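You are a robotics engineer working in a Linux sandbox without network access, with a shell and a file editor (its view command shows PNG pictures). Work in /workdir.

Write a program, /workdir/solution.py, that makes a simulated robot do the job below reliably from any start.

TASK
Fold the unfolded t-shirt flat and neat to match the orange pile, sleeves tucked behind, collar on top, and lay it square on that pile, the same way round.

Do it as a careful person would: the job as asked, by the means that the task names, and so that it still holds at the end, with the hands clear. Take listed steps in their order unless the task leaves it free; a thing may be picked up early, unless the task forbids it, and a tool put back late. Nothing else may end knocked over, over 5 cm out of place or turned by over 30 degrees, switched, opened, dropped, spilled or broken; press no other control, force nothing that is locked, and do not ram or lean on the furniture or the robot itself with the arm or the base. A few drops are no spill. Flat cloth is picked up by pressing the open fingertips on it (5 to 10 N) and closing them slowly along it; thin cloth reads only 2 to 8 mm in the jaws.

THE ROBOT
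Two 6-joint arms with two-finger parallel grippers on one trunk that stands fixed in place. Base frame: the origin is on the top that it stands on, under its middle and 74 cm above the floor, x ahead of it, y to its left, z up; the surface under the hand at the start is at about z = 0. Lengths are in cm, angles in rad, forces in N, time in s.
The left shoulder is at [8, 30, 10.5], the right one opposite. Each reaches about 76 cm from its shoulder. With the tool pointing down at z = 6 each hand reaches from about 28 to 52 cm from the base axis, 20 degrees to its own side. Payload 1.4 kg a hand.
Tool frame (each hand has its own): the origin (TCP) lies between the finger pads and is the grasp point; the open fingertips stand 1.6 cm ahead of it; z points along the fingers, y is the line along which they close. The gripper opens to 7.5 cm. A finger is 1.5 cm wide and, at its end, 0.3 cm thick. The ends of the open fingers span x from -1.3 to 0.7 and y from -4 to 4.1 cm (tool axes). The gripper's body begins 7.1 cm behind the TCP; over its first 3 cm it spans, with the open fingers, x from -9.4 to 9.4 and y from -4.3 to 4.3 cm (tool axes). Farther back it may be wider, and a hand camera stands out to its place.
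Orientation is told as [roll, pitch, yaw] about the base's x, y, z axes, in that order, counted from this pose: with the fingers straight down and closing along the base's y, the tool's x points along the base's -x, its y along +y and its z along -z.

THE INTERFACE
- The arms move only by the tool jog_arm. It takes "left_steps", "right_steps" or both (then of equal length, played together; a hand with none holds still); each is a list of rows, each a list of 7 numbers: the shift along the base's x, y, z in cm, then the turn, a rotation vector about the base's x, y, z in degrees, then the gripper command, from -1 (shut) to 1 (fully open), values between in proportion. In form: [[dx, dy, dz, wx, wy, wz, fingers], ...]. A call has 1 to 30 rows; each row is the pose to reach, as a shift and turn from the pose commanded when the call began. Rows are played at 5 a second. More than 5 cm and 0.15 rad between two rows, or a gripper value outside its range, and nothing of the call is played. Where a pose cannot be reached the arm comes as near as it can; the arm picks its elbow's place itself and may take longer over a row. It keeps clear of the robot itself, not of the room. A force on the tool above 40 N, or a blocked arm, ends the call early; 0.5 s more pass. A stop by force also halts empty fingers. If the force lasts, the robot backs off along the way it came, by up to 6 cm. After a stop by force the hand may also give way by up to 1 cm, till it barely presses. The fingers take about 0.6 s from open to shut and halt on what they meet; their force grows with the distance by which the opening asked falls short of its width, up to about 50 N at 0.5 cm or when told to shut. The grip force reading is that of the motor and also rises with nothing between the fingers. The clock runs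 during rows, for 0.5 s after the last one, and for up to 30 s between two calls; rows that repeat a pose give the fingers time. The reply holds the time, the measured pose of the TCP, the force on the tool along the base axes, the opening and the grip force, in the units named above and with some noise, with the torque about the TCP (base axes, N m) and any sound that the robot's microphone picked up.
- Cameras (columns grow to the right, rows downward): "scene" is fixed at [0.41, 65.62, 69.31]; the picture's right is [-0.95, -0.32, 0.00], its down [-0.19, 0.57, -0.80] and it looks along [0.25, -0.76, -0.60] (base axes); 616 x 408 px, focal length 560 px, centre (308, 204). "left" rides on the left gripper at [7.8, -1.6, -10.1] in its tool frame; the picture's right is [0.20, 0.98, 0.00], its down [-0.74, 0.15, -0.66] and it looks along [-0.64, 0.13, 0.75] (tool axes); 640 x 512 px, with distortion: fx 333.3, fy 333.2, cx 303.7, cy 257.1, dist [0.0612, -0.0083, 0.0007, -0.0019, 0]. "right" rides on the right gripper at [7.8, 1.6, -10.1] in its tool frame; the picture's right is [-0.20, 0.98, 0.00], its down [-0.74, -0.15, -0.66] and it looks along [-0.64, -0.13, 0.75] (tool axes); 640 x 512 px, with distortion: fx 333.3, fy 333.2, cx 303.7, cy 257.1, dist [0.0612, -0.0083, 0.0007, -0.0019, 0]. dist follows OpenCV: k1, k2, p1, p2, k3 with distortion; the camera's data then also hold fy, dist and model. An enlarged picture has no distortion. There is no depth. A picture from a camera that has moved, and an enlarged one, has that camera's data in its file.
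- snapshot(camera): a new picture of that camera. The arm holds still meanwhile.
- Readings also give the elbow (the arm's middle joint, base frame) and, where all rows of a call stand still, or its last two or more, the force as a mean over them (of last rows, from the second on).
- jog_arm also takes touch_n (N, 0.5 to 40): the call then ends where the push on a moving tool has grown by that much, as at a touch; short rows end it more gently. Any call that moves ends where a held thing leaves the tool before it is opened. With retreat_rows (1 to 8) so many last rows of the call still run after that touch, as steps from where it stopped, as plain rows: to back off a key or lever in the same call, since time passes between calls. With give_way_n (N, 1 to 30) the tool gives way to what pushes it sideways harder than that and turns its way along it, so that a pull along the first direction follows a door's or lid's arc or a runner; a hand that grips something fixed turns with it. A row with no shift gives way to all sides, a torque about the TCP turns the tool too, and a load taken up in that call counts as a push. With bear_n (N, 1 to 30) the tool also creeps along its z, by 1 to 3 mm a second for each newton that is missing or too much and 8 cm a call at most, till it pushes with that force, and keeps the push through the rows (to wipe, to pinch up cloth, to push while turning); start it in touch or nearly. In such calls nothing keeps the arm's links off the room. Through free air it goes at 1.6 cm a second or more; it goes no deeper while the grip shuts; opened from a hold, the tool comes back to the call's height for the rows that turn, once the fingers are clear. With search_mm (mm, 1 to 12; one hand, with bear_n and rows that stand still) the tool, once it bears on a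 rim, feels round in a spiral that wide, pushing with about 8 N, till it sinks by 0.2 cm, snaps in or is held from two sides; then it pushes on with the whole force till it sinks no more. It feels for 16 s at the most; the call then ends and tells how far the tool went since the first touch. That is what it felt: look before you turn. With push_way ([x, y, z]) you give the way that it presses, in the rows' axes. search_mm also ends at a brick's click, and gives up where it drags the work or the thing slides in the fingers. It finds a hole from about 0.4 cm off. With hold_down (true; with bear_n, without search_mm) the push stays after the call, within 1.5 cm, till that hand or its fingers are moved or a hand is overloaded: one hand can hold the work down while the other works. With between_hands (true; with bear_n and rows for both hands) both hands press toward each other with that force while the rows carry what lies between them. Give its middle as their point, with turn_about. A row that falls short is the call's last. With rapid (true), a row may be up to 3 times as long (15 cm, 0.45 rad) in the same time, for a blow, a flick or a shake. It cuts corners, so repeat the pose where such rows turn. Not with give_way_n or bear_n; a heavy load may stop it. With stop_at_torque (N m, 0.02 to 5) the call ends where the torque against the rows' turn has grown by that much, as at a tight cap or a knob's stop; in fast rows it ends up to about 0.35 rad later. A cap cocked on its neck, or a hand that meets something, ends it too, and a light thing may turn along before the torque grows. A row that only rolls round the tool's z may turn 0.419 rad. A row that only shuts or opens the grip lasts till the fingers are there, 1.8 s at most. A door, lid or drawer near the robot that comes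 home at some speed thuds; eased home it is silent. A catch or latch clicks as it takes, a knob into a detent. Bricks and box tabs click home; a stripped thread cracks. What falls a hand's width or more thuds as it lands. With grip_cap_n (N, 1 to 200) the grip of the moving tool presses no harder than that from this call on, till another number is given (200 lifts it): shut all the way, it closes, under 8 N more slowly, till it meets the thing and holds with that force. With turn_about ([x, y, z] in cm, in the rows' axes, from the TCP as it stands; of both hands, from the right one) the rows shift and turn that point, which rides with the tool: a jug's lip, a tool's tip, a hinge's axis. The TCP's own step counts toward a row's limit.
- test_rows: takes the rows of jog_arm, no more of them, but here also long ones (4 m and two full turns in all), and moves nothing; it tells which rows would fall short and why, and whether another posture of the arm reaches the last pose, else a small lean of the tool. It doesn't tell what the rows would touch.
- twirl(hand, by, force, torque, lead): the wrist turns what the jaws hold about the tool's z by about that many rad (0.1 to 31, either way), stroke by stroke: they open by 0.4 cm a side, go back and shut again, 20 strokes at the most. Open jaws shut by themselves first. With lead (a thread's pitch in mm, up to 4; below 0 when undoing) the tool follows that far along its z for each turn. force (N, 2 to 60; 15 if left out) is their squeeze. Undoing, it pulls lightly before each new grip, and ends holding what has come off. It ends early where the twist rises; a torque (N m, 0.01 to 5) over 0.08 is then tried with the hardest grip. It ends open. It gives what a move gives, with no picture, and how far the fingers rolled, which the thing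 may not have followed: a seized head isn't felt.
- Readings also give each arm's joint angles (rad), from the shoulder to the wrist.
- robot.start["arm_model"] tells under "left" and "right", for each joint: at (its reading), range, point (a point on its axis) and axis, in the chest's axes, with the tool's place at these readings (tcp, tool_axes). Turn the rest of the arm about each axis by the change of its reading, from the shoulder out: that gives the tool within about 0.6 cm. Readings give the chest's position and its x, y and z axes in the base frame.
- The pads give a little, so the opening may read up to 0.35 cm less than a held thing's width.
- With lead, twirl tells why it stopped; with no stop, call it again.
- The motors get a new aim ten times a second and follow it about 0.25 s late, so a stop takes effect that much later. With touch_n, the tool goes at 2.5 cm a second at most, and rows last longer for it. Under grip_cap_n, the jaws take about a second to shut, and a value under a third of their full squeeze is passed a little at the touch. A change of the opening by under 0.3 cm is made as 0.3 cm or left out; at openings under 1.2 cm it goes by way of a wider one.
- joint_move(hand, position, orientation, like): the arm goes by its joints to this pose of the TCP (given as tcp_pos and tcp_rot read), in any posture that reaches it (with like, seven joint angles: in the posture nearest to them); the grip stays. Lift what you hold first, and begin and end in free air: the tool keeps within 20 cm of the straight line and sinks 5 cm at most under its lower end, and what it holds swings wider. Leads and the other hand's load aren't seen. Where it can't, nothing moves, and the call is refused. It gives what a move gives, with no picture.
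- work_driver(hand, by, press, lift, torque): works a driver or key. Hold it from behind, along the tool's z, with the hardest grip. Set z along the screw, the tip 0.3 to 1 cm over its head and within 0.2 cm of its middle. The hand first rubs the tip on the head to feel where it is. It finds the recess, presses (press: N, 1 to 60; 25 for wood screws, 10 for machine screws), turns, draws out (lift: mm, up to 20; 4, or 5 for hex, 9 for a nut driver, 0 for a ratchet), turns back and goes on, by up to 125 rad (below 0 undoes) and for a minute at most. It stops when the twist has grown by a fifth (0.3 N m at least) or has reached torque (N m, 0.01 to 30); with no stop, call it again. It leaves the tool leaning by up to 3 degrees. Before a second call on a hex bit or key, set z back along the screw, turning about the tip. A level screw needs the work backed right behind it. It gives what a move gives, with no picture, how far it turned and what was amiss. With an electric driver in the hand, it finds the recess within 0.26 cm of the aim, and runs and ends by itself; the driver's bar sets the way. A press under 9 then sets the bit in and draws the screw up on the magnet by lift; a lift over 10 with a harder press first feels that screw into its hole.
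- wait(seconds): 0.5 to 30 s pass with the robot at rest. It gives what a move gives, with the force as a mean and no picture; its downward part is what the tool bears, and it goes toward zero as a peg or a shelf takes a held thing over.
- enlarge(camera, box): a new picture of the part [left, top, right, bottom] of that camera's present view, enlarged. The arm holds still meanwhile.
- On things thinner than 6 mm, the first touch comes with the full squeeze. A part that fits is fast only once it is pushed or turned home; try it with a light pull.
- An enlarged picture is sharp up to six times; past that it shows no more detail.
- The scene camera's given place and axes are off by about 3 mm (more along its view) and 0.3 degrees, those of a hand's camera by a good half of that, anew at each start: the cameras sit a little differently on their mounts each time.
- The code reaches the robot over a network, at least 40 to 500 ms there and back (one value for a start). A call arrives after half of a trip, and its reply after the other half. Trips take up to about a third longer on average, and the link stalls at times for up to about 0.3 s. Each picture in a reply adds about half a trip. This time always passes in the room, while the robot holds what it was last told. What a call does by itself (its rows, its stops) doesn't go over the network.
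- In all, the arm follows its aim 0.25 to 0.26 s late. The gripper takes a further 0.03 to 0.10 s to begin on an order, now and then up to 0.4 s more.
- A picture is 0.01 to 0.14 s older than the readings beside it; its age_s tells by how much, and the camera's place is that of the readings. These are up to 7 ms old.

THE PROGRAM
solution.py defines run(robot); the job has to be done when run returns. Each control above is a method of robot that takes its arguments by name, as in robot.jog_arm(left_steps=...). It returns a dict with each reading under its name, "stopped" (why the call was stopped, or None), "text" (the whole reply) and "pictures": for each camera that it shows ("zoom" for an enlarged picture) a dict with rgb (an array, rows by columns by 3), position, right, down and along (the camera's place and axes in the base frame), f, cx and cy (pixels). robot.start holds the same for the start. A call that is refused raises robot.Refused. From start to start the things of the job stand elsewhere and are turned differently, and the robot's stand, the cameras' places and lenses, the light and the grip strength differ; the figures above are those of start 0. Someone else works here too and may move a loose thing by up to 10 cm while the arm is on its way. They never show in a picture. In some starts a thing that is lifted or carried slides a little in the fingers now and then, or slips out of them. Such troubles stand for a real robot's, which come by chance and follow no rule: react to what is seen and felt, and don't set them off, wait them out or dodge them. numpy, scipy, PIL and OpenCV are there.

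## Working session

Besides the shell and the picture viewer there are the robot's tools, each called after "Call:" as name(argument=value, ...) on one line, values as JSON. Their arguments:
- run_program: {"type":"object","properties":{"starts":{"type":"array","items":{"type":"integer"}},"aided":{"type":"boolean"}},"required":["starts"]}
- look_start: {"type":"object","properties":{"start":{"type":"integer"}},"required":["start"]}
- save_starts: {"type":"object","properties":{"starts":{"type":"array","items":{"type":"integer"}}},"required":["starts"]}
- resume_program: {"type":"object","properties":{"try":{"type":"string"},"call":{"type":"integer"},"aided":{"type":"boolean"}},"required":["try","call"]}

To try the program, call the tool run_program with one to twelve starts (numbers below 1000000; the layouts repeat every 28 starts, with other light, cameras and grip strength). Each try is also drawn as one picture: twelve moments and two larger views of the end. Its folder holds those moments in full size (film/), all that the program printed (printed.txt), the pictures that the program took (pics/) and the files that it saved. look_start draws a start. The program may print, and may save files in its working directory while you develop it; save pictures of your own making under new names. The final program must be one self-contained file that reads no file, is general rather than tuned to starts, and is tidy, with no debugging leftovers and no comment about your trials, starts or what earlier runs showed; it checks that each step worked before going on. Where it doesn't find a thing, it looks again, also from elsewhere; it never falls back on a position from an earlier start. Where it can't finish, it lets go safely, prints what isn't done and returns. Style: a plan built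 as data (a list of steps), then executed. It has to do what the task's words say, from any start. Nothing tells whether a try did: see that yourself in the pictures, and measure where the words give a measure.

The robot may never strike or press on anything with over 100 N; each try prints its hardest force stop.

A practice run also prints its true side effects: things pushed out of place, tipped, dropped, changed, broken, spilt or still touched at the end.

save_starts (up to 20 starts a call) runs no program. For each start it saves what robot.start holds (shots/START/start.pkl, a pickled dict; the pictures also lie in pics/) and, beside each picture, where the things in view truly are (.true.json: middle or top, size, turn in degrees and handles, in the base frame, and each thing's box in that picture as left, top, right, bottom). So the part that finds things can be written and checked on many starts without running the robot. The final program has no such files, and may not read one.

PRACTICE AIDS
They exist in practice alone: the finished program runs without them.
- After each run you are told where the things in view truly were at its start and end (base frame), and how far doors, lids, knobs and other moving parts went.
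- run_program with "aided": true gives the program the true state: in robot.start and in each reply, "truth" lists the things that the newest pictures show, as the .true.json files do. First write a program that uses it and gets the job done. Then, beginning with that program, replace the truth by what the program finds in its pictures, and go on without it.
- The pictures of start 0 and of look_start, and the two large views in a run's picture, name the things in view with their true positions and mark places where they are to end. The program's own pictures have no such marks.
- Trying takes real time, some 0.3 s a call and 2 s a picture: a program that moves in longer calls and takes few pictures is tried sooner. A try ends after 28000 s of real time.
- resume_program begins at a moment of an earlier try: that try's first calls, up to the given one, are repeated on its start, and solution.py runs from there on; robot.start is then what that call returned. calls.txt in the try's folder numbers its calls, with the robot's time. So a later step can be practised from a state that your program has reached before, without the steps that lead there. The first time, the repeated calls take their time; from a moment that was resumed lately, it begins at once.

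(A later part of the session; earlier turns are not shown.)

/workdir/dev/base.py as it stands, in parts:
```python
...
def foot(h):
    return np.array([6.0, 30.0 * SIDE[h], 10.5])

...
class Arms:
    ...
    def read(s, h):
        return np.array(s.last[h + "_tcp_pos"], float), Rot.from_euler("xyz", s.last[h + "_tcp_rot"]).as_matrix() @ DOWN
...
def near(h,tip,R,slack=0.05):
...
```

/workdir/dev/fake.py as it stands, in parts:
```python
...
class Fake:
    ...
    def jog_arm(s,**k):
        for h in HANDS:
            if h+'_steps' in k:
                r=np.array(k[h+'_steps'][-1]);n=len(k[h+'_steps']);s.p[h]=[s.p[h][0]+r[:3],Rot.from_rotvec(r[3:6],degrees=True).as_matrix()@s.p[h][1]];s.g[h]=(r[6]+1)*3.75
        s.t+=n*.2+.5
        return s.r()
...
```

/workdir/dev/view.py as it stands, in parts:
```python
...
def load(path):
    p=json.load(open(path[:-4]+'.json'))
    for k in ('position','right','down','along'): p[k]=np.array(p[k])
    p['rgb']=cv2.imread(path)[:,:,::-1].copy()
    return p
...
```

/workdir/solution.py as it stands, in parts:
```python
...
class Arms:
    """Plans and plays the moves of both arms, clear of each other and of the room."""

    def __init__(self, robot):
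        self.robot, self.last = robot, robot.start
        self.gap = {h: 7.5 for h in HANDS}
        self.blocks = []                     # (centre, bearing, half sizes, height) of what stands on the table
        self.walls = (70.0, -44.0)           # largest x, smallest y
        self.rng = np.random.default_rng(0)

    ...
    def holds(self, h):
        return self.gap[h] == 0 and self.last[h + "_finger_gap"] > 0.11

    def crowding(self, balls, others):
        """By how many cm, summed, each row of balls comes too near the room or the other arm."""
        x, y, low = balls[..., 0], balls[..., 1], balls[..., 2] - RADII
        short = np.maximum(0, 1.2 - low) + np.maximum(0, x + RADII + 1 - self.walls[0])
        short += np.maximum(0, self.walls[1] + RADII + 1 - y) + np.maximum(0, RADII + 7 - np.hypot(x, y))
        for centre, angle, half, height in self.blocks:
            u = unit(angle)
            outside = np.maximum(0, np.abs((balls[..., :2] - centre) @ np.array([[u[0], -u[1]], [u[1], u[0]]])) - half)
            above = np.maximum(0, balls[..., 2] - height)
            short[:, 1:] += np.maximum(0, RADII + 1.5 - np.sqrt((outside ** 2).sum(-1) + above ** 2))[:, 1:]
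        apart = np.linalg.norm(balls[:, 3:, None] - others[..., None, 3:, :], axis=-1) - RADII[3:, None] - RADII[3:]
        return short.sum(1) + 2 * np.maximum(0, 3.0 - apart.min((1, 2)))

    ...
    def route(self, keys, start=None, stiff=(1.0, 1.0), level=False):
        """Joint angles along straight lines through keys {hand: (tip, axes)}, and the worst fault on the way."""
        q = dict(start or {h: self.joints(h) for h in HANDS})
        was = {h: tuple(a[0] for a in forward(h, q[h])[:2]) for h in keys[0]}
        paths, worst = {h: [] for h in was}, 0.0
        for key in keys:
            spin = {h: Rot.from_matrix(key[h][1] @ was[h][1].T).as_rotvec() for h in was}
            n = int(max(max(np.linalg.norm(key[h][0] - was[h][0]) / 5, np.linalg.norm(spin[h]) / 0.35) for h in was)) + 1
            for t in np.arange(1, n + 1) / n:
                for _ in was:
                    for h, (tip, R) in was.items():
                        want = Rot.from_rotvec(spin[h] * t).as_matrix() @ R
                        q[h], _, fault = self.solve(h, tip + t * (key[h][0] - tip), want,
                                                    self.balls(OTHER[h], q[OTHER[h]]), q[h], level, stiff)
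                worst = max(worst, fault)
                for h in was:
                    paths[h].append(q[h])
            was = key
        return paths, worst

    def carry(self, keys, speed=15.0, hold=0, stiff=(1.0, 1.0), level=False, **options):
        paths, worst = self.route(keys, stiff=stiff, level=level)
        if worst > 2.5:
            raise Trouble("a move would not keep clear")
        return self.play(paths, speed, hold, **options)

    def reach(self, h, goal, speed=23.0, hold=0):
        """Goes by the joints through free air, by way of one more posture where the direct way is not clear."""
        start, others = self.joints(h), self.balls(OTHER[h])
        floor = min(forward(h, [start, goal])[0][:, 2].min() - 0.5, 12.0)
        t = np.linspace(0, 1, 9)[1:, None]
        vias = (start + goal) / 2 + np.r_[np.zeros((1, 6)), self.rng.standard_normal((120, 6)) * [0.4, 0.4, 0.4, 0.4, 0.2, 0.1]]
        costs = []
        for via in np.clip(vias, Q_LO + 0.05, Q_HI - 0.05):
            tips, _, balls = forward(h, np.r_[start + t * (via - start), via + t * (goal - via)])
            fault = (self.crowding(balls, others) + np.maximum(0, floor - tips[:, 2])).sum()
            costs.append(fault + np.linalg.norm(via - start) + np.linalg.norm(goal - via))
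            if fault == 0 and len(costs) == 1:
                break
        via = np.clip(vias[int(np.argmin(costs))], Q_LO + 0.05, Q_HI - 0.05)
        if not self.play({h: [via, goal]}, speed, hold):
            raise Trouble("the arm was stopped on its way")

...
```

```bash
cd /workdir; cat > src/a_kin.py <<'E'
"""Folds the crumpled t-shirt and lays it on the orange pile."""
import numpy as np
import cv2
from scipy.ndimage import binary_fill_holes, map_coordinates
from scipy.optimize import least_squares
from scipy.spatial import cKDTree
from scipy.spatial.transform import Rotation as Rot


class Trouble(Exception):
    """A step did not work."""


def unit(deg):
    return np.array([np.cos(np.radians(deg)), np.sin(np.radians(deg))])


def bearing(v):
    return float(np.degrees(np.arctan2(v[1], v[0])))


def wrap(deg, period=360.0):
    return (deg + period / 2) % period - period / 2


def length(v):
    return np.linalg.norm(v, axis=-1)


def at(xy, z):
    return np.array([xy[0], xy[1], z], float)


def spun(points, deg):
    c, s = unit(deg)
    return np.asarray(points, float) @ np.array([[c, s], [-s, c]])


def axes(close, point=(0.0, 0.0, -1.0)):
    """Tool axes with the fingers along `point`, closing as nearly as may be along the bearing `close`."""
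    z = np.asarray(point, float) / length(point)
    y = at(unit(close), 0)
    y = y - z * (y @ z)
    y /= length(y)
    return np.c_[np.cross(y, z), y, z]


def turned(R, about, deg):
    return Rot.from_rotvec(np.asarray(about, float) * deg, degrees=True).as_matrix() @ R


# ------------------------------------------------------------------------------------------------ the arms

LEFT, RIGHT = "left", "right"
HANDS = (LEFT, RIGHT)
OTHER = {LEFT: RIGHT, RIGHT: LEFT}
SIDE = {LEFT: 1.0, RIGHT: -1.0}
FOOT = {h: np.array([6.0, 30.0 * SIDE[h], 10.5]) for h in HANDS}
UP = np.array([0.0, 0.0, 1.0])
DOWN = np.diag([-1.0, 1.0, -1.0])
LINKS, CRANK = np.array([26.4, 25.22, 7.4]), 0.24
TIP = np.array([4.4, 0.0, 18.23])           # the finger tips from the wrist, in tool axes
TIP_AHEAD = 1.6                             # the finger tips from the TCP
Q_LO = np.array([-2.55, -1.53, 0.04, -1.53, -1.53, -2.05])
Q_HI = np.array([2.55, 2.05, 3.05, 1.53, 1.53, 2.05])
# Balls (x, y, z, radius) that fill the left hand, from the finger tips in tool axes; the right one is its mirror image.
HAND_BALLS = np.array([[-4.4, 0, -18.2, 3.6], [-4.4, 0, -13.5, 3.4], [-7.5, 3, -9.5, 2.6], [-7.5, -3, -9.5, 2.6],
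                       [-2, 3, -9.2, 2.6], [-2, -3, -9.2, 2.6], [4, -0.8, -12.2, 1.6], [8.5, -1.7, -12.3, 2.1],
                       [-1.2, 0, -5.0, 1.8]])
RADII = np.r_[4.5, 4.0, 4.0, 5.0, 5.0, 4.0, 4.0, 4.0, 3.6, HAND_BALLS[:, 3]]


def wrist_axes(W):
    """Tool axes in the arm's own plane for rows of (pitch, roll, spin)."""
    return Rot.from_euler("YXZ", W).as_matrix() @ DOWN


class Arm:
    """One arm's kinematics. `twist` and `shift` say how far the hand truly lies from where it is read."""

    def __init__(self, h):
        self.h, self.foot = h, FOOT[h]
        self.twist, self.shift = np.zeros(3), np.zeros(3)

    def chain(self, Q):
        """Shoulder, elbow and both wrist joints; the slopes of the links; the turn of the arm's plane."""
        slope = np.c_[Q[:, 1], Q[:, 1] + Q[:, 2] - CRANK, Q[:, 1:4].sum(1)]
        plane = Rot.from_euler("z", Q[:, :1]).as_matrix()
        out = plane[:, None, :, 0]
        limbs = (np.sin(slope)[..., None] * out + np.cos(slope)[..., None] * UP) * LINKS[:, None]
        return self.foot + np.cumsum(np.concatenate([2 * out, limbs], 1), 1), slope, plane

    def pose(self, Q, true=True):
        """Finger tips and tool axes for joint angles, or rows of them: as they truly are, or as they are read."""
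        rows = np.atleast_2d(Q)
        joints, slope, plane = self.chain(rows)
        W = np.c_[slope[:, 2] - np.pi, rows[:, 4:]]
        R = plane @ wrist_axes(W)
        tip = joints[:, 3] + R @ TIP
        if true:
            tip, R = tip + plane @ self.shift, plane @ wrist_axes(W + self.twist)
        return (tip, R) if np.ndim(Q) == 2 else (tip[0], R[0])

    def balls(self, Q):
        Q = np.atleast_2d(Q)
        joints, slope, plane = self.chain(Q)
        shoulder, elbow, fore, wrist = joints.transpose(1, 0, 2)
        toward = lambda angle: np.sin(angle)[:, None] * plane[:, :, 0] + np.cos(angle)[:, None] * UP
        crank = elbow + 6.0 * toward(slope[:, 1] - 1.33)
        arm = [shoulder, (2 * shoulder + elbow) / 3, (shoulder + 2 * elbow) / 3, elbow, (2 * crank + elbow) / 3,
               (2 * crank + fore) / 3, (crank + 2 * fore) / 3, fore, wrist + 5.3 * toward(slope[:, 2] - np.pi / 2)]
        tip, R = self.pose(Q)
        hand = tip[:, None] + (HAND_BALLS[:, :3] * [1, SIDE[self.h], 1]) @ R.transpose(0, 2, 1)
        return np.concatenate([np.stack(arm, 1), hand], 1)

    def joints_for(self, tip, W):
        """Joint angles that put the finger tips at `tip` for rows of wrist angles, and by how much they fall short."""
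        offset = wrist_axes(W) @ TIP + self.shift
        d = tip - self.foot
        far = np.hypot(d[0], d[1])
        aside = np.arcsin(np.clip(offset[:, 1] / far, -1, 1))
        last = W[:, 0] + np.pi
        r = far * np.cos(aside) - offset[:, 0] - 2.0 - LINKS[2] * np.sin(last)
        z = d[2] - offset[:, 2] - LINKS[2] * np.cos(last)
        c = np.clip((r * r + z * z - LINKS[0] ** 2 - LINKS[1] ** 2) / (2 * LINKS[0] * LINKS[1]), -1, 1)
        bend = np.arccos(c)
        lift = np.arctan2(r, z) - np.arctan2(LINKS[1] * np.sin(bend), LINKS[0] + LINKS[1] * c)
        Q = np.c_[np.arctan2(d[1], d[0]) - aside, lift, bend + CRANK, last - lift - bend - CRANK, W[:, 1:]]
        return Q, np.maximum(0, np.hypot(r, z) + 0.6 - LINKS[0] - LINKS[1]) + np.maximum(0, np.abs(offset[:, 1]) + 1 - far)
E
cat > src/b_arms.py <<'E'


class Arms:
    """Plans and plays the moves of both arms, clear of each other and of the room."""

    def __init__(self, robot):
        self.robot, self.last = robot, robot.start
        self.arm = {h: Arm(h) for h in HANDS}
        self.gap = {h: 7.5 for h in HANDS}
        self.walls = (70.0, -44.0)           # largest x, smallest y
        self.room = None                     # distance to the nearest thing that stands on the table, at given points
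        self.rng = np.random.default_rng(0)

    def joints(self, h):
        j = self.last[h + "_joint angles"]
        return np.array([-j[0], j[1], j[3], j[4], j[5] - np.pi / 2, j[6]])

    def pose(self, h):
        return self.arm[h].pose(self.joints(h))

    def tip(self, h):
        return self.pose(h)[0]

    def balls(self, h, q=None):
        return self.arm[h].balls(self.joints(h) if q is None else q)[0]

    def holds(self, h):
        return self.gap[h] == 0 and self.last[h + "_finger_gap"] > 0.1

    def crowding(self, balls, others):
        """By how many cm, summed, each row of balls comes too near the room or the other arm."""
        x, y, z = balls[:, 1:].transpose(2, 0, 1)
        r = RADII[1:]
        short = np.maximum(0, r + 1.2 - z) + np.maximum(0, x + r + 1 - self.walls[0])
        short += np.maximum(0, self.walls[1] + r + 1 - y) + np.maximum(0, r + 7 - np.hypot(np.maximum(x, 0), y))
        if self.room:
            short += np.maximum(0, r + 0.8 - np.hypot(self.room(balls[:, 1:, :2]), np.maximum(0, z - TUB_HEIGHT)))
        own = length(balls[:, 9:, None] - balls[:, None, :3]) - RADII[9:, None] - RADII[:3]
        apart = length(balls[:, 3:, None] - others[3:]) - RADII[3:, None] - RADII[3:]
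        return short.sum(1) + np.maximum(0, 1.0 - own.min((1, 2))) + 2 * np.maximum(0, 3.0 - apart.min((1, 2)))

    def solve(self, h, tip, want, others=None, near=None, level=False, stiff=(1.0, 1.0)):
        """Joint angles that bring the finger tips to `tip` with axes like `want`; also their cost and their fault."""
        arm, others = self.arm[h], self.balls(OTHER[h]) if others is None else others
        if near is None:
            best = Rot.from_matrix(turned(want, UP, -bearing(tip - arm.foot)) @ DOWN).as_euler("YXZ")
        else:
            best = np.r_[near[1:4].sum() - np.pi, near[4:]]
        for spread in (0.6, 0.4, 0.2, 0.1, 0.04, 0.015) if near is None else (0.2, 0.1, 0.04, 0.015):
            W = best + np.r_[np.zeros((1, 3)), self.rng.standard_normal((140, 3)) * spread]
            W[:, 1:] = np.clip(W[:, 1:], Q_LO[4:] + 0.04, Q_HI[4:] - 0.04)
            Q, fault = arm.joints_for(tip, W)
            fault += 20 * np.maximum(0, np.maximum(Q_LO + 0.04 - Q, Q - Q_HI + 0.04)).sum(1)
            fault += self.crowding(arm.balls(Q), others)
            R = arm.pose(Q)[1]
            cost = fault + stiff[0] * (1 - R[:, :, 2] @ want[:, 2]) + stiff[1] * (1 - R[:, :, 1] @ want[:, 1])
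            if level:
                cost += 60 * R[:, 2, 1] ** 2
            if near is not None:
                cost += 0.1 * ((Q - near) ** 2).sum(1)
            i = int(np.argmin(cost))
            best = W[i]
        return np.clip(Q[i], Q_LO + 0.02, Q_HI - 0.02), cost[i], fault[i]

    def jog(self, rows, **options):
        steps = {h + "_steps": np.array(r, float).tolist() for h, r in rows.items()}
        self.last = self.robot.jog_arm(**steps, **options)

    def rows(self, h, Q):
        """Rows for jog_arm from where the hand is through the joint angles Q, each within the allowed step."""
        tip0, R0 = self.arm[h].pose(self.joints(h), true=False)
        shift, turn, rows = np.zeros(3), Rot.identity(), []
        for tip, R in zip(*self.arm[h].pose(Q, true=False)):
            step = tip - tip0 - TIP_AHEAD * (R[:, 2] - R0[:, 2]) - shift
            shift = shift + step * min(1, 4.9 / max(length(step), 1e-9))
            step = (Rot.from_matrix(R @ R0.T) * turn.inv()).as_rotvec()
            turn = Rot.from_rotvec(step * min(1, 0.148 / max(length(step), 1e-9))) * turn
            rows.append([*shift, *turn.as_rotvec(degrees=True), self.gap[h] / 3.75 - 1])
        return rows

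    def play(self, paths, speed, hold=0, **options):
        """Moves through rows of joint angles, cut into even steps, at `speed` cm/s at most. False if it was stopped."""
        ways = {h: np.vstack([self.joints(h), Q]) for h, Q in paths.items()}
        n = len(next(iter(ways.values())))
        along = lambda Q, t: np.stack([np.interp(t, np.arange(n), q) for q in Q.T], 1)
        fine = np.linspace(0, n - 1, 12 * (n - 1) + 1)
        need = np.full(len(fine) - 1, 1e-6)
        for h, Q in ways.items():
            tip, R = self.arm[h].pose(along(Q, fine))
            turn = Rot.from_matrix(R[1:] @ R[:-1].transpose(0, 2, 1)).magnitude()
            need = np.maximum(need, np.maximum(length(np.diff(tip, axis=0)) * 5 / speed, turn / 0.135))
        clock = np.r_[0, np.cumsum(need)]
        times = np.interp(np.linspace(0, clock[-1], int(np.ceil(clock[-1])) + 1)[1:], clock, fine)
        times = np.r_[times, times[-1:].repeat(hold)]
        for part in np.array_split(times, int(np.ceil(len(times) / 30))):
            self.jog({h: self.rows(h, along(Q, part)) for h, Q in ways.items()}, **options)
            if self.last["stopped"]:
                return False
        return True

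    def route(self, keys, start=None, stiff=(1.0, 1.0)):
        """Joint angles along straight lines through keys {hand: (tip, axes)}, and the worst fault on the way."""
        q = {h: self.joints(h) for h in HANDS} | (start or {})
        was = {h: self.arm[h].pose(q[h]) for h in keys[0]}
        paths, worst = {h: [] for h in was}, 0.0
        for key in keys:
            spin = {h: Rot.from_matrix(key[h][1] @ was[h][1].T).as_rotvec() for h in was}
            n = int(max(max(length(key[h][0] - was[h][0]) / 6, length(spin[h]) / 0.4) for h in was)) + 1
            for t in np.arange(1, n + 1) / n:
                for h, (tip, R) in was.items():
                    want = Rot.from_rotvec(spin[h] * t).as_matrix() @ R
                    q[h], _, fault = self.solve(h, tip + t * (key[h][0] - tip), want,
                                                self.balls(OTHER[h], q[OTHER[h]]), q[h], stiff=stiff)
                    paths[h].append(q[h])
                worst = max(worst, fault)
            was = key
        return paths, worst

    def carry(self, keys, speed=15.0, hold=0, stiff=(1.0, 1.0), **options):
        paths, worst = self.route(keys, stiff=stiff)
        if worst > 4.0:
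            raise Trouble("a move would not keep clear")
        if not self.play(paths, speed, hold, **options):
            raise Trouble("a move was stopped: " + str(self.last["stopped"]))

    def reach(self, h, goal, speed=24.0, hold=0):
        """Goes by the joints through free air, by way of one more posture where the direct way is not clear."""
        arm, start, others = self.arm[h], self.joints(h), self.balls(OTHER[h])
        ends = arm.pose(np.array([start, goal]))[0]
        t = np.linspace(0, 1, 9)[1:, None]
        vias = np.r_[np.zeros((1, 6)), self.rng.standard_normal((150, 6)) * [0.4, 0.4, 0.4, 0.4, 0.2, 0.1]]
        vias = np.clip((start + goal) / 2 + vias, Q_LO + 0.04, Q_HI - 0.04)
        costs = []
        for via in vias:
            Q = np.r_[start + t * (via - start), via + t * (goal - via)]
            tips = arm.pose(Q)[0]
            floor = np.minimum((ends[:, 2] - 1 + 0.7 * length(tips[:, None, :2] - ends[:, :2])).min(1), TRAVEL_HEIGHT)
            fault = (self.crowding(arm.balls(Q), others) + np.maximum(0, floor - tips[:, 2])).sum()
            costs.append(fault + 3 * (length(via - start) + length(goal - via)))
            if fault == 0 and len(costs) == 1:
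                break
        if not self.play({h: [vias[int(np.argmin(costs))], goal]}, speed, hold):
            raise Trouble("the arm was stopped on its way")

    def go(self, h, tip, close, point=(0.0, 0.0, -1.0), hold=0):
        options = [self.solve(h, np.asarray(tip, float), axes(c, point)) for c in (close, close + 180)]
        self.reach(h, min(options, key=lambda o: o[1])[0], hold=hold)

    def open(self, hands, gap=3.0):
        self.gap.update({h: gap for h in hands})
        self.jog({h: [[0, 0, 0, 0, 0, 0, gap / 3.75 - 1]] for h in hands})

    def shift(self, hands, by, speed=15.0):
        self.carry([{h: (self.tip(h) + by, self.pose(h)[1]) for h in hands}], speed)

    def let_go(self, hands, up=9.0, gap=3.0):
        self.open(hands, gap)
        self.shift(hands, UP * up, 20.0)

    def grasp_plan(self, h, tip, close, others=None, turn=0.0):
        """Cost, fault and posture of the best pinch that closes along `close` and may then turn by `turn` degrees."""
        options = []
        for c in (close, close + 180):
            q, cost, fault = self.solve(h, tip, axes(c), others, level=True)
            options.append((cost + max(0, abs(q[5] + np.radians(turn)) - 1.7), fault, q))
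        return min(options, key=lambda o: o[0])

    def press_and_shut(self, h, force=7.0):
        steps = [1.0] * 5 + [0.75, 0.5, 0.0]
        self.jog({h: [[0, 0, 0, 0, 0, 0, self.gap[h] * s / 3.75 - 1] for s in steps]}, bear_n=force, push_way=[0, 0, -1])
        self.gap[h] = 0


TUB_HEIGHT = 7.0
TRAVEL_HEIGHT = 12.0
E
cat > src/c_view.py <<'E'


# ------------------------------------------------------------------------------------------------ pictures

CAMERA_AT = np.array([7.8, -1.6, -11.7])    # the left hand's camera from the finger tips, and its right, down and along
CAMERA_AXES = np.array([[0.202, 0.979, 0.0], [-0.738, 0.152, -0.657], [-0.643, 0.133, 0.754]])


def view_posture(arms, h, centre, half, side=None):
    """A posture from which the hand's camera sees an upright box on the table, as steeply as may be."""
    arm, others, mirror = arms.arm[h], arms.balls(OTHER[h]), np.array([1, SIDE[h], 1])
    ring = np.array([(1, 0), (-1, 0), (0, 1), (0, -1), (0.85, 0.85), (-0.85, 0.85), (0.85, -0.85), (-0.85, -0.85)])
    points = np.c_[centre + ring * half, np.zeros(8)]
    found = []
    for sign in (1, 0, -1) if side is None else (side,):
        mean = np.array([np.radians(bearing(centre - arm.foot[:2])), 0, 1.3, 1.4, -0.4 * sign, 1.5 * sign])
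        spread = np.array([0.5, 0.3, 0.4, 0.2, 0.4, 0.4])
        for _ in range(12):
            Q = np.clip(mean + spread * arms.rng.standard_normal((300, 6)), Q_LO + 0.08, Q_HI - 0.08)
            Q[:, 1] = np.maximum(Q[:, 1], -0.35)
            tip, R = arm.pose(Q)
            eye = tip + R @ (CAMERA_AT * mirror)
            d = (points - eye[:, None]) @ R @ (CAMERA_AXES * mirror).T
            u, v = (d[..., :2] / np.maximum(d[..., 2:], 1)).transpose(2, 0, 1)
            outside = np.maximum(0, np.maximum(np.abs(u) - 0.84, np.maximum(-0.72 - v, v + 0.2))).sum(1)
            cost = 40 * outside + 30 * length(eye[:, :2] - centre) / np.maximum(eye[:, 2], 1) + 0.1 * eye[:, 2]
            cost += 5 * (np.maximum(0, 18 - tip[:, 2]) + arms.crowding(arm.balls(Q), others))
            cost += 0.5 * length(Q - arms.joints(h))
            order = np.argsort(cost)[:25]
            mean, spread = Q[order].mean(0), Q[order].std(0) * 1.3 + 1e-3
        found.append((cost[order[0]], Q[order[0]]))
    return min(found, key=lambda f: f[0])[1]
E
cat > src/x_dev.py <<'E'

import time, pickle
def log(*a):
    with open('log.txt','a') as f: print(*a,file=f)
_jog=Arms.jog
def jog(self,rows,**o):
    t=time.time();t0=self.last['time'];aim={h:np.array(self.last[h+'_tcp_pos'])+r[-1][:3] for h,r in rows.items()}
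    _jog(self,rows,**o)
    for h in rows: log(f"t={self.last['time']} real {time.time()-t:.0f}/{self.last['time']-t0:.1f}",h[0],'tip',self.tip(h).round(1),'err',(self.last[h+'_tcp_pos']-aim[h]).round(1),'q',self.joints(h).round(1),'F',self.last[h+'_force'],'gap',self.last[h+'_finger_gap'],self.last[h+'_grip_force'])
    extra=[l for l in self.last['text'].split('\n') if not l.startswith(('left_','right_','time','chest','left joints','right joints','hardest','stops so'))]
    if extra: log('   >>',extra)
Arms.jog=jog
L_,R_=HANDS
A=lambda *v:np.array(v,float)
E
cat > mk.sh <<'E'
#!/bin/bash
# usage: mk.sh < experiment.py
cd /workdir; cat src/[a-w]_*.py src/x_dev.py - > solution.py
E
python3 - <<'E'
import sys,pickle;sys.path[:0]=['/workdir/src']
from a_kin import *
# check the joint conventions against logged readings
L=pickle.load(open('/workdir/runs/012_start2/log.pkl','rb'))
for e in L[5:]:
    h=e['hand'];l=e['last'];j=l[h+'_joint angles']
    R=Rot.from_euler('xyz',l[h+'_tcp_rot']).as_matrix()@DOWN
    best=[]
    for s4 in (1,-1):
      for s5 in (1,-1):
        t,R2=Arm(h).pose(np.array([-j[0],j[1],j[3],j[4],s4*(j[5]-np.pi/2),s5*j[6]]))
        best.append((round(float(length(t-1.6*R2[:,2]-l[h+'_tcp_pos'])),2),round(float(np.abs(R-R2).max()),3),s4,s5))
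    print(h,min(best))
E
```

```text
left (0.05, 0.001, 1, 1)
left (0.05, 0.002, 1, 1)
left (0.03, 0.002, 1, 1)
left (0.04, 0.001, 1, 1)
left (0.03, 0.001, 1, 1)
left (0.03, 0.001, 1, 1)
left (0.06, 0.002, 1, 1)
left (0.05, 0.013, -1, -1)
left (0.06, 0.002, 1, 1)
left (0.05, 0.002, 1, 1)
left (0.07, 0.002, 1, 1)
left (0.03, 0.001, 1, 1)
left (0.09, 0.002, 1, 1)
left (0.02, 0.001, 1, 1)
left (0.05, 0.002, 1, 1)
right (23.91, 0.892, 1, -1)
right (24.29, 1.911, 1, 1)
right (43.95, 1.182, 1, 1)
right (60.35, 1.421, 1, -1)
right (60.19, 1.416, 1, -1)
right (60.08, 1.834, 1, 1)
right (48.45, 0.99, -1, -1)
right (14.96, 0.415, -1, -1)
right (21.18, 0.523, -1, -1)
right (56.19, 0.818, 1, 1)
```

```bash
cd /workdir; ls; ls src dev; cat mk.sh
```

```text
dev
kin.py
mk.sh
montage.py
pics
runs
shots
solution.py
src
start0
dev:
base.py
calib1.py
calib2.py
calib3.py
calib4.py
fake.py
layouts.py
tv.py
view.py

src:
a_kin.py
b_arms.py
c_view.py
x_dev.py
#!/bin/bash
# usage: mk.sh < experiment.py
cd /workdir; cat src/[a-w]_*.py src/x_dev.py - > solution.py
```

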